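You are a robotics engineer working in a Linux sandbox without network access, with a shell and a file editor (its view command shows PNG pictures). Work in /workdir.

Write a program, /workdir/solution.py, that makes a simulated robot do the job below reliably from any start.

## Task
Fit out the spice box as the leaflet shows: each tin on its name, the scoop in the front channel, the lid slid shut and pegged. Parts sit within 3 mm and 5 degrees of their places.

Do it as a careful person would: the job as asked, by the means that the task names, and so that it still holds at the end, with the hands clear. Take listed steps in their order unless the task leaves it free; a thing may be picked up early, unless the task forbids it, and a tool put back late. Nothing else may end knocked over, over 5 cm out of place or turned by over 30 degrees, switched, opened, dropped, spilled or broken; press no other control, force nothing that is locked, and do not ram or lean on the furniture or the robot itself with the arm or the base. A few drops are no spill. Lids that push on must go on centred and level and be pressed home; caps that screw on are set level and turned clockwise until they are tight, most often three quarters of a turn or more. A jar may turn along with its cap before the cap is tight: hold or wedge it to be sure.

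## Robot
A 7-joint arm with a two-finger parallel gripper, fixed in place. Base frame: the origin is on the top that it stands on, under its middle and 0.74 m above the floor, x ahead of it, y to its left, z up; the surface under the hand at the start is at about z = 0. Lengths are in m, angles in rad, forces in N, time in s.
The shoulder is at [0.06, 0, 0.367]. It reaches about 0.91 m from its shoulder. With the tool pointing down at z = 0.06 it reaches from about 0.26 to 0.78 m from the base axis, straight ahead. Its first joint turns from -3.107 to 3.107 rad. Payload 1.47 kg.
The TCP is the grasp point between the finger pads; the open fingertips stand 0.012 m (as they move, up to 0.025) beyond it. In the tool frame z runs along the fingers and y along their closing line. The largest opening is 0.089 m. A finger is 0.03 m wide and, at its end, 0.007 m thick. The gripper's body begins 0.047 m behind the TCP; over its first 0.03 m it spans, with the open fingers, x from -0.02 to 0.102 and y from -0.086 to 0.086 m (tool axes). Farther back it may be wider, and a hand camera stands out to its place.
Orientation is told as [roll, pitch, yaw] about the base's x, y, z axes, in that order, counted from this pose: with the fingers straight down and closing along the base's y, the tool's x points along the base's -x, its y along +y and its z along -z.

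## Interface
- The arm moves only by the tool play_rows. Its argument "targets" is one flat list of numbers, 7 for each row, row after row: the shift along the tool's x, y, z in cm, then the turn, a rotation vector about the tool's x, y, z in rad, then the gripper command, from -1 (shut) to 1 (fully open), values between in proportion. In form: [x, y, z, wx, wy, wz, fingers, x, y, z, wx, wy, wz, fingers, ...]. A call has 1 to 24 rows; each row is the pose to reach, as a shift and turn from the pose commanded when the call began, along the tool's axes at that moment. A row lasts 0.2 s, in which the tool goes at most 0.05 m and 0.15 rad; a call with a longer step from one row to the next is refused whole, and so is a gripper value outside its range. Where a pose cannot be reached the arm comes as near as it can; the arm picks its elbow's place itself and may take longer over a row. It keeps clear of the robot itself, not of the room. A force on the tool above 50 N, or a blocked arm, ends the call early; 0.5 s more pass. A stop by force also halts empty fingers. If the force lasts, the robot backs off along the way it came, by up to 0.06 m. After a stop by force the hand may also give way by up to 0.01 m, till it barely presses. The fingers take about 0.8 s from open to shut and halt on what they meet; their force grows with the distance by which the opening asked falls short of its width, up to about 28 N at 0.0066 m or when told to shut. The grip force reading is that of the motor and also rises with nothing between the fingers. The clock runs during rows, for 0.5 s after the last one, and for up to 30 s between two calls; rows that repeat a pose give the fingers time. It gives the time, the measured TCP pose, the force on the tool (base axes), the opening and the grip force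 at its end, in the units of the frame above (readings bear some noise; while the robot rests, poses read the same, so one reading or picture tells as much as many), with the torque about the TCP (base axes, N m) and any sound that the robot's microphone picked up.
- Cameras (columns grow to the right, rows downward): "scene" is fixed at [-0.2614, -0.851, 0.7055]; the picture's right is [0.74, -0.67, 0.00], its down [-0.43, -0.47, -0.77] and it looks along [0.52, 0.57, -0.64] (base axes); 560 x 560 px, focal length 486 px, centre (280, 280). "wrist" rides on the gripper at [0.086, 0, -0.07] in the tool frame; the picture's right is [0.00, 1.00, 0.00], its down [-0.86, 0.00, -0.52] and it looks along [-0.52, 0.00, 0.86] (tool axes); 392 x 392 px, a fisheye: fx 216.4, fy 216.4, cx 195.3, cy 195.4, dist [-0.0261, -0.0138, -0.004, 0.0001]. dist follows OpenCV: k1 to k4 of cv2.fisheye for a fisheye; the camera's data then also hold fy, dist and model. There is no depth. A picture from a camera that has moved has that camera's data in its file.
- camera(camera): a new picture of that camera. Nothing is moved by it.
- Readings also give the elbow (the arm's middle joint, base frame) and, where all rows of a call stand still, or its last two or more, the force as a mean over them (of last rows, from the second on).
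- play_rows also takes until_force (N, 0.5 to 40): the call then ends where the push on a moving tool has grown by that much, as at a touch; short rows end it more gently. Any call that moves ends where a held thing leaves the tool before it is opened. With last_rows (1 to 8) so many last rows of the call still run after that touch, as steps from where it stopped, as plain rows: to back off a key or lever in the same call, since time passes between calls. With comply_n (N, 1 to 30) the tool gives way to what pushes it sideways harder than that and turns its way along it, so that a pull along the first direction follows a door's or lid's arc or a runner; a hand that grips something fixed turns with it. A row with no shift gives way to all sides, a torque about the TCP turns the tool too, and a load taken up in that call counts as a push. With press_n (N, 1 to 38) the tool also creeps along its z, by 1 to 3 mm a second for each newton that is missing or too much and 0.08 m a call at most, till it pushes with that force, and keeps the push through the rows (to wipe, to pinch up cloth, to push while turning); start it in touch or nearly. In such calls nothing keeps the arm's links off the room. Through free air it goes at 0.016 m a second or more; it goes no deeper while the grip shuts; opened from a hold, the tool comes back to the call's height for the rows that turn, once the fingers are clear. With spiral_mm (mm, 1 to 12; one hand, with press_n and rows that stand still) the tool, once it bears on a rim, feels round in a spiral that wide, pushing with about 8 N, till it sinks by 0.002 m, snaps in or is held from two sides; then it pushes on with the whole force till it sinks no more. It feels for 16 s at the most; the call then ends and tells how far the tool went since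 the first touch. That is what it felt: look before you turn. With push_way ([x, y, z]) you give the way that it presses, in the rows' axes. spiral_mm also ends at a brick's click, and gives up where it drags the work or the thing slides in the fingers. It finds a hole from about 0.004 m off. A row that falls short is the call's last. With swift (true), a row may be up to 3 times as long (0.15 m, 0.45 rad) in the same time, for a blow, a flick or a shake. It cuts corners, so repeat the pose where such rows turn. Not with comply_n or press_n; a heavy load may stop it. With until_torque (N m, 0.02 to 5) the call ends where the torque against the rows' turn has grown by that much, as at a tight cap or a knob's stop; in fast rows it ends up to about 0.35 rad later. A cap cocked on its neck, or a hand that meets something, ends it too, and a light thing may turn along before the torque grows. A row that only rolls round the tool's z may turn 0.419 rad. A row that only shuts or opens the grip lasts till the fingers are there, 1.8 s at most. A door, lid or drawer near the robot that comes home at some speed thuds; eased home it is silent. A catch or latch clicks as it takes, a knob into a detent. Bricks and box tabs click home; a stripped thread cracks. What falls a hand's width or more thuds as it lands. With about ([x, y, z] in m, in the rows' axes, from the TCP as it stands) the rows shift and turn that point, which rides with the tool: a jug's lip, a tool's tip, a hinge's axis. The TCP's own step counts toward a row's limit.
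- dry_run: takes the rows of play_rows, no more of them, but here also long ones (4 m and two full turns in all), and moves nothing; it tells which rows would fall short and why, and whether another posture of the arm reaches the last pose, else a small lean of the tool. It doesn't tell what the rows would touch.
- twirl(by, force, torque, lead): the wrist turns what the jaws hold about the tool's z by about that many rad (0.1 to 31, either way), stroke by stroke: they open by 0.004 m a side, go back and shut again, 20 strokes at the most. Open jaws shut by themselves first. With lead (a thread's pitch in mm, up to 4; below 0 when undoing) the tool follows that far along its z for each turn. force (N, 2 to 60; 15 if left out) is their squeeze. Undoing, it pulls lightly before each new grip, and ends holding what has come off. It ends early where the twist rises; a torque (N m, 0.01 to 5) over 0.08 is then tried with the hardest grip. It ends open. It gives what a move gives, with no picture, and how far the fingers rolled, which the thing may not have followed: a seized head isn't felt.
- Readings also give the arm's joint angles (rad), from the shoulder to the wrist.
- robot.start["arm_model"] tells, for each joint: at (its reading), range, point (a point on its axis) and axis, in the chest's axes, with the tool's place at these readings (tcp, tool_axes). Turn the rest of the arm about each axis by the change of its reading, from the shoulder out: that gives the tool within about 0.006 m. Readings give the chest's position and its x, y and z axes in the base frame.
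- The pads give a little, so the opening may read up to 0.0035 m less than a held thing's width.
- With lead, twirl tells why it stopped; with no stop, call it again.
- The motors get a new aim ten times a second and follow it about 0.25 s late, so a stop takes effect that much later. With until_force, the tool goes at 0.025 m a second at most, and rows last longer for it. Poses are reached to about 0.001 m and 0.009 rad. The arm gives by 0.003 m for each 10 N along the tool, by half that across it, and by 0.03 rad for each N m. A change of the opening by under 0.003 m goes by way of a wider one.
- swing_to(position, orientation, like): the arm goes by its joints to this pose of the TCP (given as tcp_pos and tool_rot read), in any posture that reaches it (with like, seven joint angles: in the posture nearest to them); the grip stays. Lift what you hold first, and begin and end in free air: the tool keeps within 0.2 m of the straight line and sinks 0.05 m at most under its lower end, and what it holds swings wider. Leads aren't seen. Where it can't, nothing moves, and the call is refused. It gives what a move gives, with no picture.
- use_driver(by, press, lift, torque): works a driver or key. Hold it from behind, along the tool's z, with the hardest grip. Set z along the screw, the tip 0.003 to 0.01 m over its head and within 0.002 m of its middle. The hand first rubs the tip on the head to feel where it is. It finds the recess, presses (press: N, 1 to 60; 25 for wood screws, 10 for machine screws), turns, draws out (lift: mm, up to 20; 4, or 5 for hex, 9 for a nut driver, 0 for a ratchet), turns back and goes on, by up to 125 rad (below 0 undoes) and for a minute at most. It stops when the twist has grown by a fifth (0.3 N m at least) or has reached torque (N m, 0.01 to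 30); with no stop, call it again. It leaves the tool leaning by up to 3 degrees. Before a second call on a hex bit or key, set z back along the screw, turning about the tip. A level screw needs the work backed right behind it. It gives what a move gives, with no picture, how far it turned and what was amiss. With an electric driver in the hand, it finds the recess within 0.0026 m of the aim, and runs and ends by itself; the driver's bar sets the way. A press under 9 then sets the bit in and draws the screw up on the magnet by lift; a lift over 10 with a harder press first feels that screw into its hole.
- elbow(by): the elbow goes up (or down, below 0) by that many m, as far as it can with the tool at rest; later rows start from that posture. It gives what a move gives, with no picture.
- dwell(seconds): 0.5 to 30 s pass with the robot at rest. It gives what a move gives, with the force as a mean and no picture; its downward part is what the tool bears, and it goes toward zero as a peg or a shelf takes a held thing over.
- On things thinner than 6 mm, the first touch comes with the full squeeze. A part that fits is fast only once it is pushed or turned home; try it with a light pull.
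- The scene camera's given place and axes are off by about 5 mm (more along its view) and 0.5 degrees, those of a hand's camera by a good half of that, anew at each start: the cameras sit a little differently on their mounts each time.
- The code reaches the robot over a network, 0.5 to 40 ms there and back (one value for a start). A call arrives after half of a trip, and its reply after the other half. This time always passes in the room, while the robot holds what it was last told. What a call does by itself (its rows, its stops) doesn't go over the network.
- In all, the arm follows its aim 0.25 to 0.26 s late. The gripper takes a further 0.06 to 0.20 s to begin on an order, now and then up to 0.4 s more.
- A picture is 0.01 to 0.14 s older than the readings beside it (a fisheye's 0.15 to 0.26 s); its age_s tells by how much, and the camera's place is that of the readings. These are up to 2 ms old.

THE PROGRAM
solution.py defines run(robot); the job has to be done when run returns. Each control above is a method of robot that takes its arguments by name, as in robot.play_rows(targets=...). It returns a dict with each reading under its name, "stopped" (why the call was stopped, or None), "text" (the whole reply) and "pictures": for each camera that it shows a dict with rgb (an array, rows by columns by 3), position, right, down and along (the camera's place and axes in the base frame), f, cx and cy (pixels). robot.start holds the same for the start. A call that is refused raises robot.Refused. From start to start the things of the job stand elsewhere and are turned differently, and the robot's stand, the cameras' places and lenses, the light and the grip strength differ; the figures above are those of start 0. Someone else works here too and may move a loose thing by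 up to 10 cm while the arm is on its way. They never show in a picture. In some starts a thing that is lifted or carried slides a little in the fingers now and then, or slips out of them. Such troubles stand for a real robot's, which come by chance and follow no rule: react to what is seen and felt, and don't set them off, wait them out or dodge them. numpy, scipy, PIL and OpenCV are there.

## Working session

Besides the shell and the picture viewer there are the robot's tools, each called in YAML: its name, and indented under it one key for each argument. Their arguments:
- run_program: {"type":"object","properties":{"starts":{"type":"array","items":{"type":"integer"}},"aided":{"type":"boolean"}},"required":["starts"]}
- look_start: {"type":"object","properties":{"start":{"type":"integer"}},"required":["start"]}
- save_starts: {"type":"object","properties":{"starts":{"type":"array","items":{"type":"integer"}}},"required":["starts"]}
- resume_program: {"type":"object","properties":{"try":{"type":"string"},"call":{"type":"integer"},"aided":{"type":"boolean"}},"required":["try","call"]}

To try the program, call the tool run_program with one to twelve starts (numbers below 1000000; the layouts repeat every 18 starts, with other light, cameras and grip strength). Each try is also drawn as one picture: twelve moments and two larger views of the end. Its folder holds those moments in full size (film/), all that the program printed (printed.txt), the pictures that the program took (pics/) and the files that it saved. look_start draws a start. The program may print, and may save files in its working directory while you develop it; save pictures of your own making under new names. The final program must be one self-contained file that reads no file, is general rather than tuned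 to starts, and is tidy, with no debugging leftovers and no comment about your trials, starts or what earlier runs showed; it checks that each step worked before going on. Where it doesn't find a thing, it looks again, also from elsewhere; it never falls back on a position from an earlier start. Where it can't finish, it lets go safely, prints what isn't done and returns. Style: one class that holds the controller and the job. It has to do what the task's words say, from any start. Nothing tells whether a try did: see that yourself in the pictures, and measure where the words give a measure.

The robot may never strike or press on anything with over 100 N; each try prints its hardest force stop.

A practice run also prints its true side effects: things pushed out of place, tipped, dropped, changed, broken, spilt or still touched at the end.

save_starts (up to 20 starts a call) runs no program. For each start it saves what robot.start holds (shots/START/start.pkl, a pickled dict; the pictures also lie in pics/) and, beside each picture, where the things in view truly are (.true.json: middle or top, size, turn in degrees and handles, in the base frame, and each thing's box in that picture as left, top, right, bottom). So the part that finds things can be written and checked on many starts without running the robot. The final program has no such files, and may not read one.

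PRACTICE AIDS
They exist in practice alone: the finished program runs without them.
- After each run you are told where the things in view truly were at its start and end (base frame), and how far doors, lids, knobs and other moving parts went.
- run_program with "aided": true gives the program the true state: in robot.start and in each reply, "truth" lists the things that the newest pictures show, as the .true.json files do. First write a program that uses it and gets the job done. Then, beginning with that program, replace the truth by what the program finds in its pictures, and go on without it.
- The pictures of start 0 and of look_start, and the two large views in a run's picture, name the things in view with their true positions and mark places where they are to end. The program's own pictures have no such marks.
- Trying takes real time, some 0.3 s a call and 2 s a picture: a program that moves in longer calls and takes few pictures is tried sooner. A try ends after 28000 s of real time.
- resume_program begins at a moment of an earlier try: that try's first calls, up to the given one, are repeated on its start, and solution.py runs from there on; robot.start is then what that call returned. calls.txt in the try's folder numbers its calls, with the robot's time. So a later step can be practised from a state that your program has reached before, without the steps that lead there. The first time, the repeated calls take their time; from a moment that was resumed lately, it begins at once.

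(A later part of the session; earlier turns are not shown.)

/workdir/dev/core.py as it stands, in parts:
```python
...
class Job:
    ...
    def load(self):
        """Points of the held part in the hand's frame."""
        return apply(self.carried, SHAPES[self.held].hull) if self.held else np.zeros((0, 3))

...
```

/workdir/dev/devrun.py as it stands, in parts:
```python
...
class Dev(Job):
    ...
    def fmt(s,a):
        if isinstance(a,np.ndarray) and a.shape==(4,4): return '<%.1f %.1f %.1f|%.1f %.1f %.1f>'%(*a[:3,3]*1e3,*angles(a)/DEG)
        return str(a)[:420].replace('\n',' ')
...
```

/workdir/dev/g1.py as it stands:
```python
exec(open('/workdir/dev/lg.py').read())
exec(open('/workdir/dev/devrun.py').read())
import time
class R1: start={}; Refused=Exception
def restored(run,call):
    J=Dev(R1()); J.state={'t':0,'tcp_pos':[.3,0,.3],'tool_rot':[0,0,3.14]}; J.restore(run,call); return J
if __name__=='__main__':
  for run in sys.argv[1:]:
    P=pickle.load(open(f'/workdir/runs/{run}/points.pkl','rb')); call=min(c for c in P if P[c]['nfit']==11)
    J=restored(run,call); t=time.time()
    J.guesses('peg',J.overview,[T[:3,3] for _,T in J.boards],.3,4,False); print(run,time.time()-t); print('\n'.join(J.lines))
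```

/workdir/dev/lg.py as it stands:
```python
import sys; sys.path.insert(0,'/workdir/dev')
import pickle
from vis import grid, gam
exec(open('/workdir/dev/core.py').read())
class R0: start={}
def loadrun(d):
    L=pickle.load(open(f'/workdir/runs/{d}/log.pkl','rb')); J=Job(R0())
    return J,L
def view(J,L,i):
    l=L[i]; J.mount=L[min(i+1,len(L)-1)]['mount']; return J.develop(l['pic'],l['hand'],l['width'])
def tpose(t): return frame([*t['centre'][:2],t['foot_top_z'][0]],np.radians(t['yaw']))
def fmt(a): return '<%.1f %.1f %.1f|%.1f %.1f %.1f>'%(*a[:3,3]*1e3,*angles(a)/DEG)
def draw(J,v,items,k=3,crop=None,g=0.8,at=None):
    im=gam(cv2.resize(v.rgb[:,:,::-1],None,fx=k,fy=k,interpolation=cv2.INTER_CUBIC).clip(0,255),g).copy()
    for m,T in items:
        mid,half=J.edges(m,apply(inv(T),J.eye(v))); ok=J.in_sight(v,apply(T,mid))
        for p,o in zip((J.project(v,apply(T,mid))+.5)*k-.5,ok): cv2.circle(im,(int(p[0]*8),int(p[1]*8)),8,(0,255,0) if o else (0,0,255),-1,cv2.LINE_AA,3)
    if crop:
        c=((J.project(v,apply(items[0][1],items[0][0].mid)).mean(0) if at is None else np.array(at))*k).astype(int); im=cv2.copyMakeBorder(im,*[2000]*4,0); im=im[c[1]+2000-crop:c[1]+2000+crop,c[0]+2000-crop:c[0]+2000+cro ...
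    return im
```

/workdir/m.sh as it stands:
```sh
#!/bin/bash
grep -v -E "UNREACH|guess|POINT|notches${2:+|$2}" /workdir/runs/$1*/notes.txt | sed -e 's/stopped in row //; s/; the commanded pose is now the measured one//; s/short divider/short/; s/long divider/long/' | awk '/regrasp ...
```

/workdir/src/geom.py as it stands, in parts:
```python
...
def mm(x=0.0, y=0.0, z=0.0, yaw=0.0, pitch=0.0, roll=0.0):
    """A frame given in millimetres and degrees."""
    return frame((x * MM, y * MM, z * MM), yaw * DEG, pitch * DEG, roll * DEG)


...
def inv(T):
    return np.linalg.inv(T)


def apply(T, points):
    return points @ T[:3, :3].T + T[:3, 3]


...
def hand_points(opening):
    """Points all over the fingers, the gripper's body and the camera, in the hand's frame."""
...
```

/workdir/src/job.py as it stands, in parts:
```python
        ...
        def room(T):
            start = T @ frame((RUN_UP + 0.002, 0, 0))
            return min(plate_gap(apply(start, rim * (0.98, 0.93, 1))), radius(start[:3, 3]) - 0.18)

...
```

run_program:
  starts: [1,3,4,10,11,15,43,44]
  aided: true

```text
start 1: the program ran to its end; ended at 1582 s after 738 calls; force stops 0; side effects: none; picture: runs/039_start1/film.png
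truly, at the start (base frame, m): spice box middle [0.296, 0.128, 0.035], turned -90.0 degrees; long divider middle [0.353, -0.13, 0.032], turned -93.0 degrees; short divider middle [0.417, -0.063, 0.032], turned -93.0 degrees; short divider middle [0.409, -0.203, 0.032], turned -93.0 degrees; turmeric tin middle [0.297, 0.386, 0.033], turned -72.0 degrees; chilli tin middle [0.385, 0.308, 0.033], turned -90.0 degrees; cumin tin middle [0.293, 0.468, 0.033], turned -81.0 degrees; kokum tin middle [0.381, 0.377, 0.033], turned -120.0 degrees; salt tin middle [0.3, 0.304, 0.033], turned -63.0 degrees; coriander tin middle [0.378, 0.471, 0.033], turned -108.0 degrees; spice scoop middle [0.212, 0.383, 0.022], turned -88.0 degrees; sliding lid middle [0.217, -0.099, 0.024], turned -93.0 degrees; lid peg middle [0.269, -0.336, 0.018], turned -102.0 degrees; divider board middle [0.288, -0.127, 0.016], turned -93.0 degrees; spice box leaflet middle [0.582, 0.225, 0.133], turned -92.0 degrees
truly, at the end (base frame, m): spice box middle [0.296, 0.128, 0.035], turned -90.0 degrees; long divider middle [0.313, 0.131, 0.032], turned 90.0 degrees; short divider middle [0.313, 0.16, 0.032], turned 0.0 degrees; short divider middle [0.56, -0.138, 0.003], turned 0.0 degrees; turmeric tin middle [0.297, 0.386, 0.033], turned -72.0 degrees; chilli tin middle [0.385, 0.308, 0.033], turned -90.0 degrees; cumin tin middle [0.293, 0.468, 0.033], turned -81.0 degrees; kokum tin middle [0.381, 0.377, 0.033], turned -120.0 degrees; salt tin middle [0.3, 0.304, 0.033], turned -63.0 degrees; coriander tin middle [0.378, 0.471, 0.033], turned -108.0 degrees; spice scoop middle [0.212, 0.383, 0.022], turned -88.0 degrees; sliding lid middle [0.217, -0.099, 0.024], turned -93.0 degrees
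Mishap: the short divider slipped out of the fingers.
Mishap: the arm did not get to [ 0.59  -0.138  0.353]: stopped in row 13: the arm was blocked (hand on something outside); the commanded pose is now the measured one.
Mishap: the arm did not get to [ 0.59  -0.138  0.353]: stopped in row 13: the arm was blocked (hand on something outside); the commanded pose is now the measured one.
Mishap: the arm did not get to [ 0.589 -0.138  0.353]: stopped in row 13: the arm was blocked (hand on something outside); the commanded pose is now the measured one.
Mishap: the arm did not get to [ 0.59  -0.138  0.353]: stopped in row 13: the arm was blocked (hand on something outside); the commanded pose is now the measured one.
Mishap: the arm did not get to [ 0.589 -0.138  0.353]: stopped in row 13: the arm was blocked (hand on something outside); the commanded pose is now the measured one.
Mishap: the arm did not get to [ 0.589 -0.138  0.353]: stopped in row 13: the arm was blocked (hand on something outside); the commanded pose is now the measured one.
Mishap: the arm did not get to [ 0.59  -0.138  0.353]: stopped in row 13: the arm was blocked (hand on something outside); the commanded pose is now the measured one.
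Mishap: the arm did not get to [ 0.59  -0.138  0.353]: stopped in row 13: the arm was blocked (hand on something outside); the commanded pose is now the measured one.
fitted 2

start 3: the program ran to its end; ended at 683 s after 384 calls; force stops 0; side effects: none; picture: runs/039_start3/film.png
truly, at the start (base frame, m): spice box middle [0.264, 0.293, 0.035], turned -93.0 degrees; long divider middle [0.364, 0.011, 0.032], turned -91.0 degrees; short divider middle [0.426, 0.08, 0.032], turned -91.0 degrees; short divider middle [0.423, -0.06, 0.032], turned -91.0 degrees; turmeric tin middle [0.26, 0.562, 0.033], turned -69.0 degrees; chilli tin middle [0.352, 0.488, 0.033], turned -87.0 degrees; cumin tin middle [0.253, 0.644, 0.033], turned -78.0 degrees; kokum tin middle [0.345, 0.569, 0.033], turned -96.0 degrees; salt tin middle [0.268, 0.48, 0.033], turned -60.0 degrees; coriander tin middle [0.338, 0.651, 0.033], turned -105.0 degrees; spice scoop middle [0.176, 0.554, 0.022], turned -85.0 degrees; sliding lid middle [0.228, 0.038, 0.024], turned -91.0 degrees; lid peg middle [0.217, -0.19, 0.018], turned 179.0 degrees; tin board middle [0.27, 0.563, 0.008], turned -85.0 degrees
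truly, at the end (base frame, m): spice box middle [0.265, 0.293, 0.035], turned -93.0 degrees; long divider middle [0.282, 0.296, 0.032], turned -93.0 degrees; short divider middle [0.281, 0.267, 0.032], turned 177.0 degrees; short divider middle [0.284, 0.324, 0.032], turned -3.0 degrees; turmeric tin middle [0.26, 0.562, 0.033], turned -69.0 degrees; chilli tin middle [0.352, 0.488, 0.033], turned -87.0 degrees; cumin tin middle [0.253, 0.644, 0.033], turned -78.0 degrees; kokum tin middle [0.345, 0.569, 0.033], turned -96.0 degrees; salt tin middle [0.268, 0.48, 0.033], turned -60.0 degrees; coriander tin middle [0.338, 0.651, 0.033], turned -105.0 degrees; spice scoop middle [0.176, 0.554, 0.022], turned -85.0 degrees; sliding lid middle [0.229, 0.038, 0.024], turned -91.0 degrees; lid peg middle [0.217, -0.19, 0.018], turned 179.0 degrees; divider board middle [0.3, 0.013, 0.016], turned -91.0 degrees; tin board middle [0.27, 0.563, 0.008], turned -85.0 degrees; spice box leaflet middle [0.557, 0.378, 0.133], turned -89.0 degrees
Mishap: the long divider slipped out of the fingers.
Mishap: the short divider slipped out of the fingers.
fitted 3

start 4: the program ran to its end; ended at 1086 s after 651 calls; force stops 0; side effects: none; picture: runs/039_start4/film.png
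truly, at the start (base frame, m): spice box middle [0.287, 0.159, 0.035], turned -85.0 degrees; long divider middle [0.404, -0.099, 0.032], turned -89.0 degrees; short divider middle [0.463, -0.028, 0.032], turned -89.0 degrees; short divider middle [0.465, -0.168, 0.032], turned -89.0 degrees; turmeric tin middle [0.338, 0.449, 0.033], turned 160.0 degrees; chilli tin middle [0.392, 0.349, 0.033], turned -103.0 degrees; cumin tin middle [0.353, 0.522, 0.033], turned -30.0 degrees; kokum tin middle [0.421, 0.42, 0.033], turned -179.0 degrees; salt tin middle [0.296, 0.369, 0.033], turned -156.0 degrees; coriander tin middle [0.424, 0.51, 0.033], turned -121.0 degrees; spice scoop middle [0.241, 0.462, 0.022], turned -101.0 degrees; sliding lid middle [0.267, -0.078, 0.024], turned -89.0 degrees; lid peg middle [0.252, -0.263, 0.018], turned 81.0 degrees; divider board middle [0.339, -0.1, 0.016], turned -89.0 degrees
truly, at the end (base frame, m): spice box middle [0.288, 0.159, 0.035], turned -85.0 degrees; long divider middle [0.304, 0.164, 0.032], turned 95.0 degrees; short divider middle [0.302, 0.192, 0.032], turned -175.0 degrees; short divider middle [0.306, 0.135, 0.032], turned 5.0 degrees; turmeric tin middle [0.338, 0.449, 0.033], turned 160.0 degrees; chilli tin middle [0.392, 0.349, 0.033], turned -103.0 degrees; cumin tin middle [0.353, 0.522, 0.033], turned -30.0 degrees; kokum tin middle [0.421, 0.42, 0.033], turned -179.0 degrees; salt tin middle [0.296, 0.369, 0.033], turned -156.0 degrees; coriander tin middle [0.424, 0.51, 0.033], turned -121.0 degrees; spice scoop middle [0.241, 0.462, 0.022], turned -101.0 degrees; sliding lid middle [0.267, -0.078, 0.024], turned -89.0 degrees; lid peg middle [0.252, -0.263, 0.018], turned 81.0 degrees; divider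 board middle [0.339, -0.1, 0.016], turned -89.0 degrees; tin board middle [0.334, 0.444, 0.008], turned -101.0 degrees; spice box leaflet middle [0.6, 0.276, 0.133], turned -91.0 degrees
Mishap: the short divider slipped out of the fingers.
Mishap: the short divider does not go in.
Mishap: the short divider slipped out of the fingers.
Mishap: the short divider did not meet the box's wall.
fitted 3

start 10: the program ran to its end; ended at 1177 s after 631 calls; force stops 0; side effects: none; picture: runs/039_start10/film.png
truly, at the start (base frame, m): spice box middle [0.307, -0.151, 0.035], turned -93.0 degrees; long divider middle [0.399, -0.431, 0.032], turned -93.0 degrees; short divider middle [0.462, -0.364, 0.032], turned -93.0 degrees; short divider middle [0.455, -0.503, 0.032], turned -93.0 degrees; turmeric tin middle [0.317, 0.102, 0.033], turned -74.0 degrees; chilli tin middle [0.401, 0.019, 0.033], turned -92.0 degrees; cumin tin middle [0.317, 0.184, 0.033], turned -83.0 degrees; kokum tin middle [0.402, 0.101, 0.033], turned -101.0 degrees; salt tin middle [0.316, 0.02, 0.033], turned -65.0 degrees; coriander tin middle [0.402, 0.183, 0.033], turned -110.0 degrees; spice scoop middle [0.232, 0.102, 0.022], turned -90.0 degrees; sliding lid middle [0.263, -0.4, 0.024], turned -93.0 degrees; lid peg middle [0.247, -0.612, 0.018], turned 150.0 degrees; spice box leaflet middle [0.612, -0.026, 0.133], turned -87.0 degrees; tin board middle [0.327, 0.102, 0.008], turned -90.0 degrees
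truly, at the end (base frame, m): spice box middle [0.307, -0.151, 0.035], turned -93.0 degrees; long divider middle [0.325, -0.148, 0.032], turned -93.0 degrees; short divider middle [0.326, -0.119, 0.032], turned -3.0 degrees; short divider middle [0.323, -0.176, 0.032], turned 177.0 degrees; turmeric tin middle [0.317, 0.102, 0.033], turned -74.0 degrees; chilli tin middle [0.401, 0.019, 0.033], turned -92.0 degrees; cumin tin middle [0.317, 0.184, 0.033], turned -83.0 degrees; kokum tin middle [0.402, 0.101, 0.033], turned -101.0 degrees; salt tin middle [0.316, 0.02, 0.033], turned -65.0 degrees; coriander tin middle [0.402, 0.183, 0.033], turned -110.0 degrees; spice scoop middle [0.232, 0.102, 0.022], turned -90.0 degrees; sliding lid middle [0.262, -0.4, 0.024], turned -93.0 degrees; lid peg middle [0.247, -0.612, 0.018], turned 150.0 degrees; divider board middle [0.333, -0.428, 0.016], turned -93.0 degrees; tin board middle [0.327, 0.102, 0.008], turned -90.0 degrees; spice box leaflet middle [0.612, -0.026, 0.133], turned -87.0 degrees
Mishap: the short divider slipped out of the fingers.
Mishap: the fingers did not close on the short divider.
Mishap: the fingers did not close on the short divider.
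Mishap: the short divider slipped out of the fingers.
Mishap: the short divider slipped out of the fingers.
fitted 3

start 11: the program ran to its end; ended at 4266 s after 1398 calls; force stops 0; side effects: none; picture: runs/039_start11/film.png
truly, at the start (base frame, m): spice box middle [0.309, 0.222, 0.035], turned -92.0 degrees; long divider middle [0.412, -0.04, 0.032], turned -89.0 degrees; short divider middle [0.47, 0.032, 0.032], turned -89.0 degrees; short divider middle [0.473, -0.108, 0.032], turned -89.0 degrees; turmeric tin middle [0.295, 0.535, 0.033], turned -80.0 degrees; chilli tin middle [0.371, 0.444, 0.033], turned -98.0 degrees; cumin tin middle [0.304, 0.616, 0.033], turned -89.0 degrees; kokum tin middle [0.38, 0.526, 0.033], turned -107.0 degrees; salt tin middle [0.287, 0.453, 0.033], turned -71.0 degrees; coriander tin middle [0.388, 0.607, 0.033], turned -116.0 degrees; spice scoop middle [0.211, 0.543, 0.022], turned -96.0 degrees; sliding lid middle [0.274, -0.019, 0.024], turned -89.0 degrees; lid peg middle [0.258, -0.214, 0.018], turned 174.0 degrees; spice box leaflet middle [0.563, 0.406, 0.133], turned -91.0 degrees; tin board middle [0.305, 0.534, 0.008], turned -96.0 degrees
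truly, at the end (base frame, m): spice box middle [0.309, 0.222, 0.035], turned -92.0 degrees; long divider middle [0.35, 0.243, 0.064], turned 94.0 degrees; short divider middle [0.471, 0.032, 0.032], turned -89.0 degrees; short divider middle [0.474, -0.108, 0.032], turned -89.0 degrees; turmeric tin middle [0.295, 0.535, 0.033], turned -80.0 degrees; chilli tin middle [0.371, 0.444, 0.033], turned -98.0 degrees; cumin tin middle [0.304, 0.616, 0.033], turned -89.0 degrees; kokum tin middle [0.38, 0.526, 0.033], turned -107.0 degrees; salt tin middle [0.287, 0.453, 0.033], turned -71.0 degrees; coriander tin middle [0.388, 0.607, 0.033], turned -116.0 degrees; spice scoop middle [0.211, 0.543, 0.022], turned -96.0 degrees; sliding lid middle [0.275, -0.019, 0.024], turned -89.0 degrees; lid peg middle [0.258, -0.214, 0.018], turned 174.0 degrees; divider board middle [0.347, -0.041, 0.016], turned -89.0 degrees; spice box leaflet middle [0.563, 0.406, 0.133], turned -91.0 degrees
Mishap: the long divider slipped out of the fingers.
Mishap: the long divider was not found.
Mishap: the hand did not get to [0.362 0.227 0.089]: stopped in row 3: the force on the tool changed by as much as was asked; the commanded pose now lies on the row's line, as far along as the tool got.
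Mishap: the long divider was not found.
Mishap: the long divider was not found.
Mishap: the long divider was not found.
Mishap: the long divider was not found.
Mishap: the long divider was not found.
Not done: long divider, short divider, short divider, turmeric, chilli, cumin, kokum, salt, coriander, scoop, lid, peg.
fitted 0

start 15: the program ran to its end; ended at 636 s after 367 calls; force stops 0; side effects: none; picture: runs/039_start15/film.png
truly, at the start (base frame, m): spice box middle [0.293, 0.242, 0.035], turned -103.0 degrees; long divider middle [0.359, -0.041, 0.032], turned -92.0 degrees; short divider middle [0.421, 0.028, 0.032], turned -92.0 degrees; short divider middle [0.417, -0.112, 0.032], turned -92.0 degrees; turmeric tin middle [0.278, 0.53, 0.033], turned -61.0 degrees; chilli tin middle [0.379, 0.469, 0.033], turned -79.0 degrees; cumin tin middle [0.26, 0.61, 0.033], turned -70.0 degrees; kokum tin middle [0.361, 0.549, 0.033], turned -88.0 degrees; salt tin middle [0.296, 0.45, 0.033], turned -52.0 degrees; coriander tin middle [0.343, 0.629, 0.033], turned -97.0 degrees; spice scoop middle [0.195, 0.512, 0.022], turned -77.0 degrees; sliding lid middle [0.223, -0.013, 0.024], turned -92.0 degrees; lid peg middle [0.199, -0.2, 0.018], turned 178.0 degrees; tin board middle [0.288, 0.532, 0.008], turned -77.0 degrees; spice box leaflet middle [0.575, 0.338, 0.133], turned -91.0 degrees
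truly, at the end (base frame, m): spice box middle [0.293, 0.242, 0.035], turned -103.0 degrees; long divider middle [0.31, 0.243, 0.032], turned -103.0 degrees; short divider middle [0.315, 0.136, 0.053], turned 77.0 degrees; short divider middle [0.417, -0.112, 0.032], turned -92.0 degrees; turmeric tin middle [0.278, 0.53, 0.033], turned -61.0 degrees; chilli tin middle [0.379, 0.469, 0.033], turned -79.0 degrees; cumin tin middle [0.26, 0.61, 0.033], turned -70.0 degrees; kokum tin middle [0.361, 0.549, 0.033], turned -88.0 degrees; salt tin middle [0.296, 0.45, 0.033], turned -52.0 degrees; coriander tin middle [0.343, 0.629, 0.033], turned -97.0 degrees; spice scoop middle [0.195, 0.512, 0.022], turned -77.0 degrees; sliding lid middle [0.223, -0.013, 0.024], turned -92.0 degrees; divider board middle [0.294, -0.039, 0.016], turned -92.0 degrees; spice box leaflet middle [0.575, 0.338, 0.133], turned -91.0 degrees
Mishap: the long divider slipped out of the fingers.
Mishap: the short divider slipped out of the fingers.
Mishap: the arm did not get to [0.316 0.136 0.17 ]: it fell short.
Mishap: the arm did not get to [0.27  0.185 0.22 ]: it fell short.
Mishap: the arm did not get to [0.27  0.185 0.22 ]: it fell short.
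Mishap: the arm did not get to [0.316 0.136 0.17 ]: it fell short.
Mishap: the arm did not get to [0.27  0.185 0.22 ]: it fell short.
Mishap: the arm did not get to [0.27  0.185 0.22 ]: it fell short.
Mishap: the arm did not get to [0.316 0.136 0.17 ]: it fell short.
fitted 1

start 43: the program ran to its end; ended at 2346 s after 1033 calls; force stops 0; side effects: none; picture: runs/039_start43/film.png
truly, at the start (base frame, m): spice box middle [0.247, 0.241, 0.035], turned -91.0 degrees; long divider middle [0.355, -0.052, 0.032], turned -91.0 degrees; short divider middle [0.416, 0.017, 0.032], turned -91.0 degrees; short divider middle [0.414, -0.123, 0.032], turned -91.0 degrees; turmeric tin middle [0.281, 0.518, 0.033], turned -58.0 degrees; chilli tin middle [0.386, 0.462, 0.033], turned -76.0 degrees; cumin tin middle [0.259, 0.597, 0.033], turned -67.0 degrees; kokum tin middle [0.363, 0.541, 0.033], turned -85.0 degrees; salt tin middle [0.304, 0.439, 0.033], turned -49.0 degrees; coriander tin middle [0.34, 0.62, 0.033], turned -94.0 degrees; spice scoop middle [0.2, 0.495, 0.022], turned -74.0 degrees; sliding lid middle [0.218, -0.026, 0.024], turned -91.0 degrees; lid peg middle [0.226, -0.178, 0.017], turned 120.0 degrees; spice box leaflet middle [0.579, 0.309, 0.133], turned -89.0 degrees; divider board middle [0.29, -0.051, 0.016], turned -91.0 degrees
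truly, at the end (base frame, m): spice box middle [0.245, 0.241, 0.035], turned -91.0 degrees; long divider middle [0.263, 0.244, 0.032], turned 89.0 degrees; short divider middle [0.263, 0.272, 0.032], turned 179.0 degrees; short divider middle [0.233, 0.218, 0.064], turned -90.0 degrees; turmeric tin middle [0.281, 0.518, 0.033], turned -58.0 degrees; chilli tin middle [0.386, 0.462, 0.033], turned -76.0 degrees; cumin tin middle [0.259, 0.597, 0.033], turned -67.0 degrees; kokum tin middle [0.363, 0.541, 0.033], turned -85.0 degrees; salt tin middle [0.304, 0.439, 0.033], turned -49.0 degrees; coriander tin middle [0.34, 0.62, 0.033], turned -94.0 degrees; spice scoop middle [0.2, 0.495, 0.022], turned -74.0 degrees; sliding lid middle [0.218, -0.026, 0.024], turned -91.0 degrees; lid peg middle [0.226, -0.178, 0.017], turned 120.0 degrees; divider board middle [0.289, -0.051, 0.016], turned -91.0 degrees; spice box leaflet middle [0.579, 0.309, 0.133], turned -89.0 degrees; tin board middle [0.291, 0.521, 0.008], turned -74.0 degrees
Mishap: the long divider slipped out of the fingers.
Mishap: the long divider slipped out of the fingers.
Mishap: the long divider slipped out of the fingers.
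Mishap: the short divider slipped out of the fingers.
Mishap: the short divider slipped out of the fingers.
Mishap: the short divider was not found.
Mishap: the short divider was not found.
Mishap: the short divider was not found.
Mishap: the short divider was not found.
fitted 2

start 44: the program ran to its end; ended at 515 s after 295 calls; force stops 0; side effects: none; picture: runs/039_start44/film.png
truly, at the start (base frame, m): spice box middle [0.286, 0.236, 0.035], turned -97.0 degrees; long divider middle [0.402, -0.031, 0.032], turned -88.0 degrees; short divider middle [0.46, 0.041, 0.032], turned -88.0 degrees; short divider middle [0.464, -0.099, 0.032], turned -88.0 degrees; turmeric tin middle [0.328, 0.533, 0.033], turned -91.0 degrees; chilli tin middle [0.386, 0.43, 0.033], turned -109.0 degrees; cumin tin middle [0.352, 0.612, 0.033], turned -100.0 degrees; kokum tin middle [0.423, 0.512, 0.033], turned -50.0 degrees; salt tin middle [0.305, 0.455, 0.033], turned -82.0 degrees; coriander tin middle [0.433, 0.587, 0.033], turned -127.0 degrees; spice scoop middle [0.235, 0.552, 0.022], turned 42.0 degrees; sliding lid middle [0.264, -0.011, 0.024], turned -88.0 degrees; lid peg middle [0.26, -0.224, 0.018], turned -91.0 degrees; divider board middle [0.337, -0.033, 0.016], turned -88.0 degrees
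truly, at the end (base frame, m): spice box middle [0.287, 0.238, 0.035], turned -97.0 degrees; long divider middle [0.304, 0.239, 0.032], turned 83.0 degrees; short divider middle [0.307, 0.268, 0.032], turned 173.0 degrees; short divider middle [0.301, 0.211, 0.032], turned -7.0 degrees; turmeric tin middle [0.328, 0.533, 0.033], turned -91.0 degrees; chilli tin middle [0.386, 0.43, 0.033], turned -109.0 degrees; cumin tin middle [0.352, 0.612, 0.033], turned -100.0 degrees; kokum tin middle [0.423, 0.512, 0.033], turned -50.0 degrees; salt tin middle [0.305, 0.455, 0.033], turned -82.0 degrees; coriander tin middle [0.433, 0.587, 0.033], turned -127.0 degrees; spice scoop middle [0.235, 0.552, 0.022], turned 42.0 degrees; sliding lid middle [0.264, -0.011, 0.024], turned -88.0 degrees; divider board middle [0.337, -0.033, 0.016], turned -88.0 degrees; tin board middle [0.338, 0.53, 0.008], turned -107.0 degrees; spice box leaflet middle [0.612, 0.344, 0.133], turned -90.0 degrees
Mishap: the short divider slipped out of the fingers.
fitted 3
```

```bash
cd /workdir; ./m.sh 039_start1/ 2>/dev/null | head -0; for s in 1 15; do echo == $s; grep -v -E "UNREACH|POINT|notches|truth|guess" runs/039_start$s/notes.txt | sed -e 's/stopped in row //; s/; the commanded pose is now the measured one//; s/short divider/short/; s/long divider/long/' | awk '/regrasp/{r=$0;n++;next} {if(r){print r " #" n; r="";n=0} print}' | cut -c1-150 | awk '/DROP/{p=1} p' | head -42; done
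```

```text
== 1
 192 c113 v18 DROP short <375.7 -109.6 143.9|107.4 0.2 -0.3>
 195 c115 v18 TROUBLE the short slipped out of the fingers
 219 c133 v23 spot short 0.27 <388.4 -127.4 12.4|-72.3 0.0 90.0>
 219 c133 v23 inspect short 0.57 <387.6 -127.8 24.6|-72.3 -0.3 106.1>
 219 c133 v23 FOUND [-0.5  0.2  0.5] tilt 106/106 inbox [262.  71.  19.]
 219 c133 v23 near lid <217.2 -100.0 10.0|87.0 0.0 0.0>
 219 c133 v23 near short <419.4 -62.2 10.0|90.2 0.0 0.0>
 219 c133 v23 regrasp 11.1 <0.0 15.1 17.7|180.0 0.0 106.1> 0.0436 0.0556 #1
 259 c144 v23 grip short 0.0431 <0.3 -0.0 0.0|0.1 -0.1 -0.1> True
 263 c149 v23 park 10.0 0.3 <560.0 -119.3 17.3|0.0 0.0 110.0> <559.7 -141.1 25.5|-180.0 -0.1 -3.9>
 277 c153 v23 laid <559.4 -119.7 17.7|-0.1 0.2 110.1>
 297 c169 v27 spot short 0.69 <559.8 -115.8 2.4|-0.1 0.0 90.0>
 297 c169 v27 FOUND [ 0.2 -0.2  0.6] tilt 90/90 inbox [265. 263.   3.]
 297 c169 v27 regrasp 7.0 <-0.2 26.1 22.0|150.0 0.0 90.0> 0.044 0.056 #1
 310 c171 v27 STOP 13: the arm was blocked (hand on something outside) <586.2 -136.7 356.0|-176.2 -27.4 -1.9> q [-0.2  0.8  0.1  0.8 -0.1  2.  -0.3]
 310 c171 v27 TROUBLE the arm did not get to [ 0.59  -0.138  0.353]: 13: the arm was blocked (hand on something outside)
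 311 c172 v27 STOP 2: the arm was blocked (hand on something outside) <585.5 -136.4 357.9|-176.2 -27.7 -2.0> q [-0.2  0.8  0.1  0.8 -0.1  2.  -0.3]
 326 c180 v29 spot short 0.82 <417.0 -63.2 10.0|86.9 0.0 0.0>
 326 c181 v29 take short 0.0 <418.2 -41.2 60.0|86.9 0.0 0.0>
 329 c185 v30 spot short 0.81 <417.2 -63.5 10.0|87.1 0.0 0.0>
 344 c192 v30 grip short 0.005 <-0.1 0.4 -0.2|0.2 0.1 0.1> False
 365 c206 v31 wall -0.4 0.3
 376 c215 v31 down short <0.2 0.3 38.5|0.1 0.1 -0.2>
 380 c217 v31 home <0.0 -0.5 0.9|-0.0 -0.3 0.1>
 387 c224 v32 seated short 1.0 0.57 <-0.3 0.3 -0.2|-0.1 0.0 0.0>
 396 c228 v33 spot short 0.05 <379.3 -155.1 10.0|61.4 0.0 0.0>
 396 c228 v33 spot short 0.11 <292.7 -96.5 10.0|92.2 0.0 0.0>
 400 c231 v34 spot short 0.05 <369.7 -215.4 10.0|51.4 0.0 0.0>
 400 c231 v34 spot short 0.12 <291.0 -144.8 10.0|83.1 0.0 0.0>
 414 c240 v37 spot short 0.02 <314.4 -145.8 10.0|63.6 0.0 0.0>
 414 c240 v37 inspect short 0.05 <317.3 -132.8 66.5|-99.8 -39.0 2.0>
 439 c249 v40 spot short 0.06 <362.8 -202.2 12.4|-93.8 0.0 90.0>
 439 c249 v40 inspect short 0.08 <363.0 -202.2 18.7|-93.3 -7.8 86.6>
 526 c292 v52 spot short 0.57 <559.8 -115.9 2.4|-0.1 0.0 90.0>
 526 c292 v52 inspect short 0.57 <559.8 -115.9 2.4|-0.1 0.0 90.0>
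 526 c292 v52 FOUND [ 0.3 -0.1  0.6] tilt 90/90 inbox [266. 263.   3.]
 526 c292 v52 regrasp 7.0 <-0.2 26.1 22.0|150.0 0.0 90.0> 0.044 0.056 #1
 548 c294 v52 STOP 13: the arm was blocked (hand on something outside) <572.6 -138.7 355.1|-177.5 -27.8 -1.1> q [-0.4  0.7  0.3  1.  -0.3  2.  -0.2]
 548 c294 v52 TROUBLE the arm did not get to [ 0.59  -0.138  0.353]: 13: the arm was blocked (hand on something outside)
 550 c295 v52 STOP 3: the arm was blocked (hand on something outside) <584.1 -138.0 382.3|-177.5 -28.0 -1.2> q [-0.3  0.9  0.3  0.6 -0.3  2.2 -0.2]
 564 c303 v54 spot short 0.28 <291.6 -72.5 10.0|87.4 0.0 0.0>
 564 c303 v54 spot short 0.31 <291.1 -80.7 10.0|87.3 0.0 0.0>
== 15
 132 c77 v14 DROP long <302.3 248.9 169.2|-98.2 -0.3 -0.2>
 135 c79 v14 TROUBLE the long slipped out of the fingers
 154 c97 v19 spot long 0.09 <301.1 249.5 10.0|81.1 0.0 0.0>
 154 c97 v19 inspect long 0.43 <305.7 268.6 43.8|-99.7 24.0 1.2>
 198 c108 v22 spot long 0.08 <325.3 255.6 12.4|60.4 0.0 90.0>
 198 c108 v22 inspect long 0.63 <305.5 268.9 43.7|-99.8 23.9 1.1>
 198 c108 v22 FOUND [0.4 0.8 0.2] tilt 24/24 inbox [-22.   7.  64.]
 198 c108 v22 regrasp 0.1 <-2.4 0.0 35.8|180.0 10.0 0.0> 0.0048 0.0168 #1
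 250 c122 v22 grip long 0.0047 <0.2 0.3 0.3|0.3 -0.1 -0.1> False
 254 c127 v22 park 0.0 0.5 <60.0 360.0 0.0|140.0 0.0 0.0> <62.1 358.3 36.0|-40.0 9.9 -0.0>
 280 c136 v22 laid <60.2 360.0 0.4|140.0 -0.1 -0.0>
 302 c155 v26 spot long 0.86 <60.1 359.2 0.0|140.1 0.0 0.0>
 302 c155 v26 FOUND [-0.1  0.8 -0. ] tilt 0/0 inbox [ -64. -254.   22.]
 302 c155 v26 near short <79.7 343.1 10.0|140.1 0.0 0.0>
 302 c156 v26 take long 0.0 <60.1 359.2 50.0|-39.9 0.0 0.0>
 316 c160 v27 spot long 0.87 <60.0 359.1 0.0|140.1 0.0 0.0>
 330 c168 v27 grip long 0.0043 <-0.4 0.0 -0.7|0.3 0.1 -0.4> False
 352 c182 v28 wall -0.3 -0.5
 361 c190 v28 down long <-0.3 0.4 47.4|0.0 -0.2 0.1>
 366 c195 v28 down long <-0.5 1.1 47.2|0.0 -0.1 0.1>
 376 c204 v28 down long <-0.9 -0.5 47.5|0.0 -0.1 0.1>
 379 c208 v28 down long <0.8 -0.6 50.3|0.0 0.2 -0.3>
 390 c218 v28 down long <-1.2 0.5 47.5|-0.1 -0.2 0.1>
 396 c223 v28 down long <0.9 0.7 41.2|-0.2 -0.1 0.3>
 398 c225 v28 home <1.0 -0.5 38.1|-0.2 -0.1 0.2>
 402 c227 v28 home <1.5 0.4 -0.1|0.0 -0.3 -0.0>
 410 c235 v29 seated long 0.75 0.53 <-0.5 -0.2 0.1|0.0 0.0 0.0>
 419 c239 v30 spot short 0.65 <421.4 26.6 10.0|88.5 0.0 0.0>
 419 c240 v30 take short 0.0 <420.8 4.6 60.0|-91.5 0.0 0.0>
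 422 c244 v31 spot short 0.68 <421.4 26.8 10.0|88.5 0.0 0.0>
 436 c251 v31 grip short 0.005 <0.3 -0.4 0.2|-0.2 0.1 -0.0> False
 443 c256 v31 DROP short <367.5 143.5 154.5|-151.2 -0.1 0.0>
 446 c258 v31 TROUBLE the short slipped out of the fingers
 467 c277 v36 spot short 0.13 <362.8 183.1 0.0|78.0 0.0 0.0>
 467 c277 v36 inspect short 0.15 <364.0 182.2 3.1|78.3 1.4 5.0>
 505 c287 v39 spot short 0.82 <404.7 262.4 2.4|95.7 0.0 90.0>
 505 c287 v39 FOUND [0.4 0.4 0.6] tilt 90/90 inbox [-52. 126.   3.]
 529 c298 v39 hook <439.2 192.7 26.0|-80.0 0.0 0.0> <440.0 192.9 25.8|-79.9 0.1 0.1>
 558 c314 v43 spot short 0.77 <395.1 310.3 2.4|100.3 0.0 90.0>
 558 c314 v43 FOUND [0.3 0.8 0.6] tilt 90/90 inbox [-99. 105.   3.]
 558 c314 v43 regrasp 7.8 <35.4 21.5 22.0|170.0 0.0 90.0> 0.044 0.056 #1
 586 c327 v43 grip short 0.0443 <-0.2 0.0 3.1|-0.3 -0.1 -0.1> True
```

```bash
cd /workdir; ls runs/039_start1/film | head -20; for s in 15; do echo == $s; grep -v -E "POINT|notches|truth|guess" runs/039_start$s/notes.txt | sed -e 's/stopped in row //; s/; the commanded pose is now the measured one//; s/short divider/short/; s/long divider/long/' | cut -c1-250 | awk '/^ 586/{p=1} p' | head -16; done
```

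```text
00_0s.png
01_41s.png
02_102s.png
03_150s.png
04_241s.png
05_342s.png
06_544s.png
07_764s.png
08_948s.png
09_1116s.png
10_1399s.png
11_1582s.png
== 15
 586 c327 v43 grip short 0.0443 <-0.2 0.0 3.1|-0.3 -0.1 -0.1> True
 590 c332 v43 park 5.8 10.0 <292.9 133.6 53.3|77.5 -78.0 90.0> <310.7 112.6 93.8|-102.5 67.9 0.0>
 612 c341 v43 laid <293.5 140.9 53.0|76.5 -77.7 91.0> q [-1.4  0.8  0.9  2.8  1.1  0.6 -3.1]
 621 c347 v43 TROUBLE the arm did not get to [0.316 0.136 0.17 ]: it fell short
 624 c351 v43 TROUBLE the arm did not get to [0.27  0.185 0.22 ]: it fell short
 627 c355 v43 TROUBLE the arm did not get to [0.27  0.185 0.22 ]: it fell short
 629 c357 v43 TROUBLE the arm did not get to [0.316 0.136 0.17 ]: it fell short
 632 c361 v43 TROUBLE the arm did not get to [0.27  0.185 0.22 ]: it fell short
 635 c365 v43 TROUBLE the arm did not get to [0.27  0.185 0.22 ]: it fell short
 636 c367 v43 TROUBLE the arm did not get to [0.316 0.136 0.17 ]: it fell short
```

View /workdir/runs/039_start1/film.png

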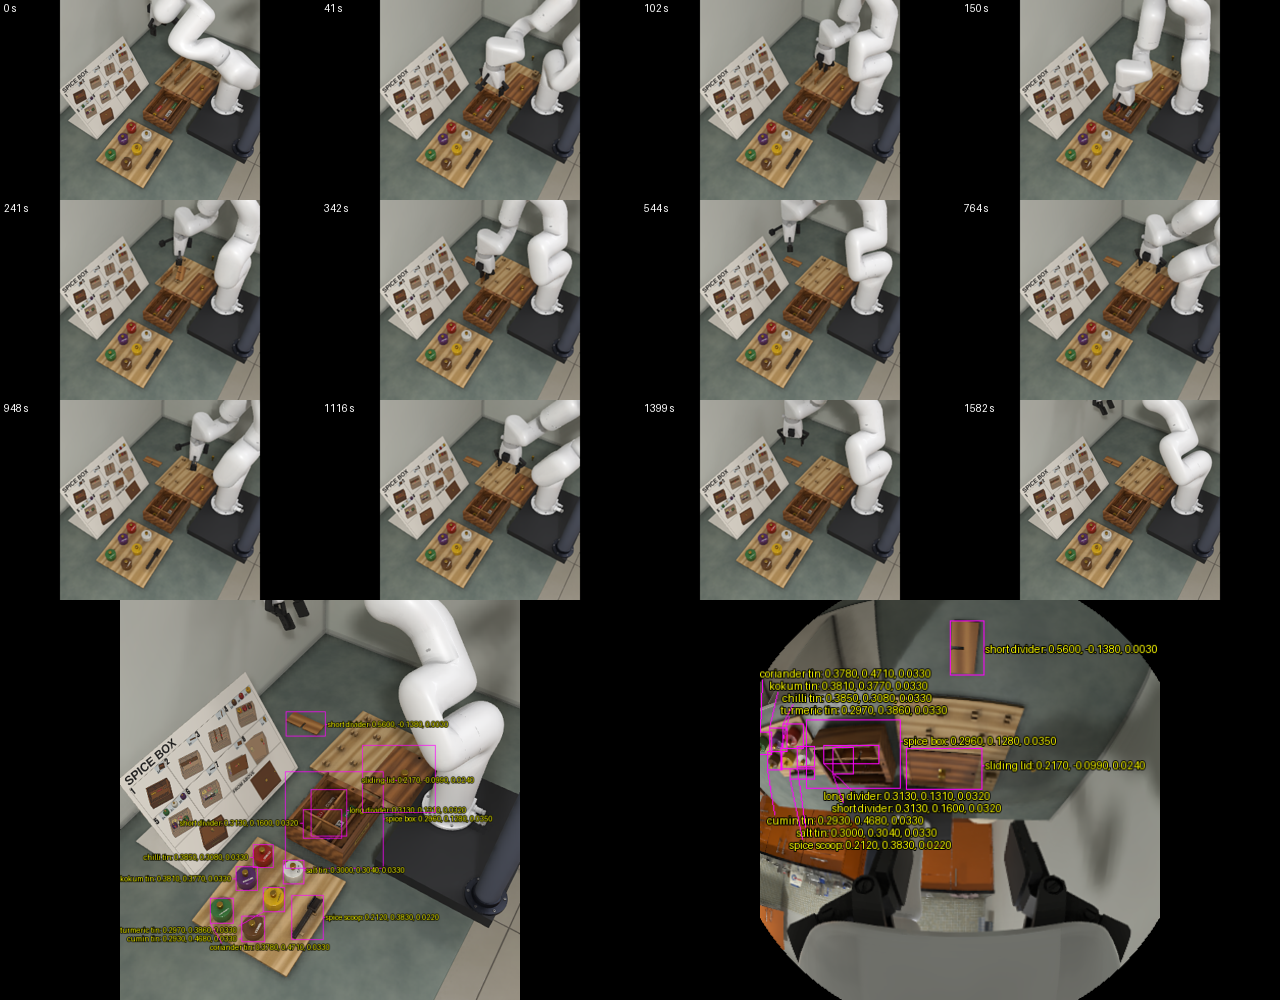

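```bash
cd /workdir; cat > /tmp/a.py <<'E'
exec(open('/workdir/dev/g1.py').read().rsplit('if __name__',1)[0])
d='039_start1'; P=pickle.load(open(f'/workdir/runs/{d}/points.pkl','rb'))
J=restored(d,min(P))
for m,T in J.room: print(fmt(T))
for H in (mm(586.2,-136.7,356,-176.2,-27.4,-1.9),mm(572.6,-138.7,355.1,-177.5,-27.8,-1.1)):
    p=apply(H,hand_points(0.056)); print([round(apply(inv(T),p)[:,0].max(),3) for m,T in J.room[1:]], p[p[:,0].argmax()])
E
python /tmp/a.py;  for s in 11 43; do echo == $s; grep -v -E "UNREACH|POINT|notches|truth|spot" runs/039_start$s/notes.txt | sed -e 's/stopped in row //; s/; the commanded pose is now the measured one//; s/short divider/short/; s/long divider/long/' | awk '/regrasp/{r=$0;n++;next} {if(r){print r " #" n; r="";n=0} print}' | cut -c1-130 | awk '/DROP/{p=1} p' | head -$((s==11?36:90)); done
```

```text
<580.0 228.0 0.0|-92.2 0.0 0.0>
<756.3 119.5 0.0|-1.0 0.0 0.0>
<307.9 787.4 0.0|89.0 0.0 0.0>
<284.7 -542.4 0.0|-91.0 0.0 0.0>
[np.float64(-0.008), np.float64(-0.852), np.float64(-0.344)] [ 0.74284712 -0.19236132  0.57871394]
[np.float64(-0.021), np.float64(-0.854), np.float64(-0.342)] [ 0.72974683 -0.19407086  0.57753413]
== 11
 137 c79 v14 DROP long <352.0 227.4 169.2|-80.2 0.0 0.1>
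 139 c81 v14 TROUBLE the long slipped out of the fingers
 146 c89 v16 guess long 0.53 <349.0 230.6 10.0|98.4 0.0 0.0>
 146 c89 v16 guess long 0.46 <289.0 230.6 10.0|84.4 0.0 0.0>
 159 c99 v19 inspect long 0.26 <392.1 230.1 47.2|88.5 -2.5 -179.3>
 201 c108 v22 inspect long 0.16 <306.3 229.7 13.5|88.4 -3.4 85.3>
 242 c117 v25 inspect long 0.21 <391.2 225.8 2.3|88.1 0.7 0.2>
 329 c155 v34 guess long 0.55 <282.0 224.0 10.0|82.5 0.0 0.0>
 329 c155 v34 guess long 0.52 <374.0 224.0 10.0|86.3 0.0 0.0>
 329 c155 v34 guess long 0.44 <346.0 220.0 10.0|101.3 0.0 0.0>
 329 c155 v34 guess long 0.39 <346.0 -12.0 10.0|97.5 0.0 0.0>
 352 c165 v37 inspect long 0.14 <329.1 182.6 18.2|-97.0 -4.3 96.2>
 394 c174 v40 inspect long 0.27 <379.3 231.2 38.5|87.9 -16.0 -0.2>
 437 c184 v43 inspect long 0.3 <391.4 204.3 46.4|88.6 -2.6 -178.0>
 481 c194 v46 inspect long 0.18 <352.4 -5.7 21.5|-88.0 -2.5 98.5>
 562 c235 v55 guess long 0.54 <282.0 224.0 10.0|90.0 0.0 0.0>
 562 c235 v55 guess long 0.43 <350.0 224.0 10.0|101.3 0.0 0.0>
 562 c235 v55 guess long 0.39 <346.0 -8.0 10.0|97.5 0.0 0.0>
 562 c235 v55 guess long 0.38 <282.0 188.0 10.0|90.0 0.0 0.0>
 584 c244 v58 inspect long 0.16 <270.5 237.0 14.8|90.3 3.2 95.3>
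 626 c253 v61 inspect long 0.25 <378.3 229.3 74.7|87.8 1.3 175.3>
 671 c264 v64 inspect long 0.18 <352.5 -10.8 21.8|-88.2 -2.0 98.7>
 706 c275 v67 inspect long 0.24 <245.3 232.9 82.7|88.2 0.4 174.9>
 706 c275 v67 TROUBLE the long was not found
 740 c280 v68 guess long 0.38 <476.0 4.0 10.0|95.6 0.0 0.0>
 740 c280 v68 guess long 0.36 <473.0 -80.0 10.0|95.6 0.0 0.0>
 775 c296 v73 inspect long 0.12 <470.7 -7.6 21.6|94.8 15.4 5.9>
 817 c305 v76 inspect long 0.32 <473.5 -79.2 53.8|91.5 0.2 -180.0>
 900 c340 v85 guess long 0.53 <374.0 228.0 10.0|86.3 0.0 0.0>
 900 c340 v85 guess long 0.52 <282.0 228.0 10.0|90.0 0.0 0.0>
 900 c340 v85 guess long 0.46 <346.0 224.0 10.0|101.3 0.0 0.0>
 900 c340 v85 guess long 0.4 <278.0 200.0 10.0|82.5 0.0 0.0>
 926 c350 v88 inspect long 0.17 <390.0 213.0 0.0|87.8 0.0 0.0>
 967 c359 v91 inspect long 0.17 <273.0 237.1 14.1|88.0 -2.1 92.6>
1009 c368 v94 inspect long 0.33 <391.9 224.8 48.0|88.7 -3.2 -177.9>
1052 c378 v97 inspect long 0.14 <274.5 218.8 70.1|87.6 -1.0 1.3>
== 43
 128 c74 v14 DROP long <264.5 257.6 171.0|-87.1 0.1 -0.3>
 130 c76 v14 TROUBLE the long slipped out of the fingers
 137 c85 v16 guess long 0.53 <267.4 248.7 10.0|98.4 0.0 0.0>
 137 c85 v16 guess long 0.46 <222.4 248.7 10.0|87.2 0.0 0.0>
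 150 c94 v19 inspect long 0.25 <259.9 257.7 52.9|97.2 -35.7 1.6>
 193 c104 v22 inspect long 0.11 <206.8 247.5 53.6|-91.2 0.1 26.2>
 234 c113 v25 inspect long 0.52 <262.5 263.3 42.5|-82.5 22.5 3.4>
 234 c113 v25 FOUND [ 0.7  0.2 -0.7] tilt 23/23 inbox [-14.  17.  62.]
 234 c113 v25 regrasp 0.1 <-2.4 0.0 35.8|180.0 10.0 0.0> 0.0048 0.0168 #1
 282 c123 v25 grip long 0.0047 <-0.2 -0.2 0.4|0.0 0.2 -0.1> False
 286 c128 v25 park 0.0 0.6 <20.0 360.0 0.0|140.0 0.0 0.0> <21.8 358.5 36.2|-40.0 10.2 0.0>
 311 c136 v25 laid <20.6 358.9 0.7|139.9 -0.1 0.0>
 319 c144 v26 guess long 0.15 <161.6 322.9 10.0|92.8 0.0 0.0>
 319 c144 v26 guess long 0.13 <11.6 367.9 10.0|137.8 0.0 0.0>
 331 c153 v29 FOUND [ 0.6 -0.7  0. ] tilt 0/0 inbox [-113. -228.   22.]
 331 c154 v29 take long 0.0 <20.4 359.7 50.0|-40.0 0.0 0.0>
 364 c169 v30 grip long 0.0049 <0.5 0.1 -0.3|-0.1 0.0 0.2> False
 370 c174 v30 STOP 7: the held thing left the tool <95.9 323.0 138.4|-54.5 0.3 0.2>
 370 c174 v30 TROUBLE the long slipped out of the fingers
 381 c185 v32 guess long 0.42 <2.6 353.6 10.0|140.6 0.0 0.0>
 381 c185 v32 guess long 0.32 <29.6 332.6 10.0|140.6 0.0 0.0>
 393 c194 v35 inspect long 0.03 <55.6 327.0 4.6|138.1 0.1 -4.0>
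 431 c204 v38 FOUND [1.3 0.3 0.6] tilt 90/90 inbox [-100. -241.    3.]
 431 c204 v38 regrasp 7.2 <-0.2 26.1 22.0|150.0 0.0 90.0> 0.044 0.056 #1
 464 c216 v38 grip long 0.0443 <0.6 0.0 -0.3|0.1 0.3 -0.1> True q [-0.9 -0.5  2.6  2.6  2.1  0.7  0.4]
 468 c221 v38 park 5.1 9.9 <332.0 262.8 82.2|178.9 -83.0 90.0> <358.5 284.2 84.5|-1.1 53.3 -0.0>
 481 c224 v38 STOP 14: the held thing left the tool <256.1 304.2 173.1|-70.4 5.1 -37.1> q [-1.6 -0.4  2.3  2.1  0.6  1.4 -1.6]
 481 c224 v38 TROUBLE the long slipped out of the fingers
 493 c235 v40 guess long 0.42 <223.3 245.0 10.0|87.2 0.0 0.0>
 493 c235 v40 guess long 0.41 <283.3 248.0 10.0|64.7 0.0 0.0>
 505 c244 v43 inspect long 0.42 <286.8 284.0 50.3|-104.4 26.8 84.6>
 548 c254 v46 inspect long 0.14 <206.9 246.9 52.6|-91.2 0.8 33.2>
 591 c264 v49 inspect long 0.51 <287.0 284.4 50.5|-104.4 26.9 83.5>
 591 c264 v49 FOUND [ 0.4 -0.7 -1.7] tilt 85/84 inbox [-47.  19.  51.]
 591 c264 v49 regrasp 5.8 <-18.5 12.4 23.4|39.8 -4.2 -85.0> 0.0443 0.0563 #1
 639 c277 v49 grip long 0.044 <0.3 0.0 0.8|0.0 0.2 0.2> False
 643 c282 v49 park 4.7 6.1 <160.8 266.3 82.2|178.8 83.0 90.0> <150.5 290.1 102.5|173.0 43.3 1.1>
 664 c291 v49 laid <165.5 265.8 84.3|177.2 83.1 88.3> q [-0.8 -0.3  2.5  2.7 -1.   0.7  2.7]
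 680 c304 v51 standing (np.float32(0.77784973), np.float32(0.20143019)) <165.3 266.2 83.0|-179.2 81.7 92.6>
 680 c304 v51 FOUND [ 1.  -0.2 -0.8] tilt 90/90 inbox [-45. -80.  82.]
 680 c304 v51 regrasp 1.8 <-23.0 0.0 44.7|180.0 40.0 0.0> 0.0048 0.0248 #1
 706 c313 v51 grip long 0.005 <0.4 -0.2 0.6|-0.1 0.1 0.2> False q [-1.4 -0.7  2.6  1.9  0.2  1.5 -0.5]
 710 c318 v51 park 0.6 2.2 <0.0 480.0 0.0|-160.0 0.0 0.0> <22.3 488.1 44.9|20.0 40.1 -0.0>
 736 c326 v51 laid <0.6 480.1 0.1|-159.8 0.1 0.1> q [-1.4 -0.9  2.7  1.7  1.   1.3 -2.7]
 749 c334 v52 guess long 0.14 <162.6 312.1 10.0|92.8 0.0 0.0>
 749 c334 v52 guess long 0.11 <150.6 342.1 10.0|104.1 0.0 0.0>
 765 c344 v55 inspect long 0.68 <-0.9 479.7 0.5|20.2 0.2 -1.0>
 765 c344 v55 FOUND [ 1.  -0.  -0.5] tilt 0/1 inbox [-234. -253.   22.]
 765 c345 v55 take long 0.1 <-1.1 480.5 50.5|-159.8 -0.2 1.0>
 820 c358 v56 grip long 0.0049 <0.2 0.2 -0.2|-0.3 -0.2 0.0> False
 840 c371 v57 wall -0.0 1.7
 848 c378 v57 down long <-0.0 -0.3 48.0|0.1 -0.1 0.3>
 857 c386 v57 down long <-0.2 1.0 41.0|-0.2 -0.1 -0.1>
 859 c388 v57 home <-0.4 0.2 37.0|-0.0 -0.1 -0.3>
 864 c390 v57 home <0.5 1.6 0.6|-0.1 -0.1 0.2>
 871 c398 v58 seated long 0.9 0.53 <-0.0 -0.8 -0.0|-0.1 0.0 0.0>
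 871 c398 v58 guess short 0.6 <418.0 16.0 10.0|94.1 0.0 0.0>
 871 c398 v58 guess short 0.55 <415.0 -125.0 10.0|85.9 0.0 0.0>
 884 c403 v59 take short 0.1 <415.0 39.7 60.0|89.1 0.0 0.0>
 906 c417 v60 grip short 0.0048 <-0.0 -0.5 -0.1|0.2 0.0 0.2> False
 911 c422 v60 DROP short <404.2 56.5 138.5|94.1 0.0 -0.2>
 914 c424 v60 TROUBLE the short slipped out of the fingers
 926 c434 v62 guess short 0.58 <408.9 25.6 10.0|94.1 0.0 0.0>
 926 c434 v62 guess short 0.31 <411.9 -34.4 10.0|98.2 0.0 0.0>
 941 c445 v65 inspect short 0.24 <408.4 26.4 54.6|93.9 3.5 -175.3>
 974 c454 v68 inspect short 0.54 <408.2 25.7 21.7|-86.9 -0.2 -0.3>
 974 c454 v68 FOUND [0.7 0.2 0.3] tilt 0/0 inbox [212. 169.  44.]
 974 c455 v68 take short 0.1 <409.6 3.9 71.8|-86.9 -0.2 -0.3>
1017 c467 v69 grip short 0.0051 <0.2 0.2 0.9|0.1 -0.4 -0.1> False
1040 c481 v70 wall -0.8 -0.7
1045 c486 v70 down short <0.7 -0.6 43.7|-0.0 0.2 0.2>
1050 c490 v70 down short <-0.3 0.6 38.6|-0.0 -0.1 -0.2>
1054 c492 v70 home <-1.0 0.7 -0.6|-0.0 0.1 0.1>
1060 c499 v71 seated short 0.93 0.47 <-0.0 -0.7 -0.3|-0.0 0.0 0.0>
1060 c499 v71 guess short 0.55 <415.0 -125.0 10.0|85.9 0.0 0.0>
1060 c499 v71 guess short 0.32 <358.0 -104.0 10.0|98.2 0.0 0.0>
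1070 c503 v72 take short 0.0 <413.0 -100.2 60.0|89.1 0.0 0.0>
1088 c513 v73 grip short 0.0049 <0.3 -0.2 1.0|-0.2 0.0 -0.3> False
1098 c519 v73 DROP short <249.3 212.2 172.2|170.2 -0.2 0.2>
1100 c521 v73 TROUBLE the short slipped out of the fingers
1108 c530 v75 guess short 0.49 <253.2 217.3 10.0|90.0 0.0 0.0>
1108 c530 v75 guess short 0.34 <283.2 220.3 10.0|90.0 0.0 0.0>
1119 c540 v78 inspect short 0.19 <261.8 225.5 50.2|-178.9 -7.4 82.3>
1162 c550 v81 inspect short 0.22 <252.8 214.4 12.5|89.1 2.5 4.7>
1204 c559 v84 inspect short 0.26 <256.5 221.4 10.9|88.8 0.3 0.2>
1287 c595 v93 guess short 0.5 <266.0 216.0 10.0|87.3 0.0 0.0>
1311 c604 v96 inspect short 0.25 <261.8 270.4 51.5|178.7 -1.9 -92.6>
1394 c640 v105 guess short 0.45 <266.0 216.0 10.0|87.3 0.0 0.0>
1417 c650 v108 inspect short 0.18 <308.2 214.4 55.7|-91.2 -0.5 94.4>
1417 c650 v108 TROUBLE the short was not found
```

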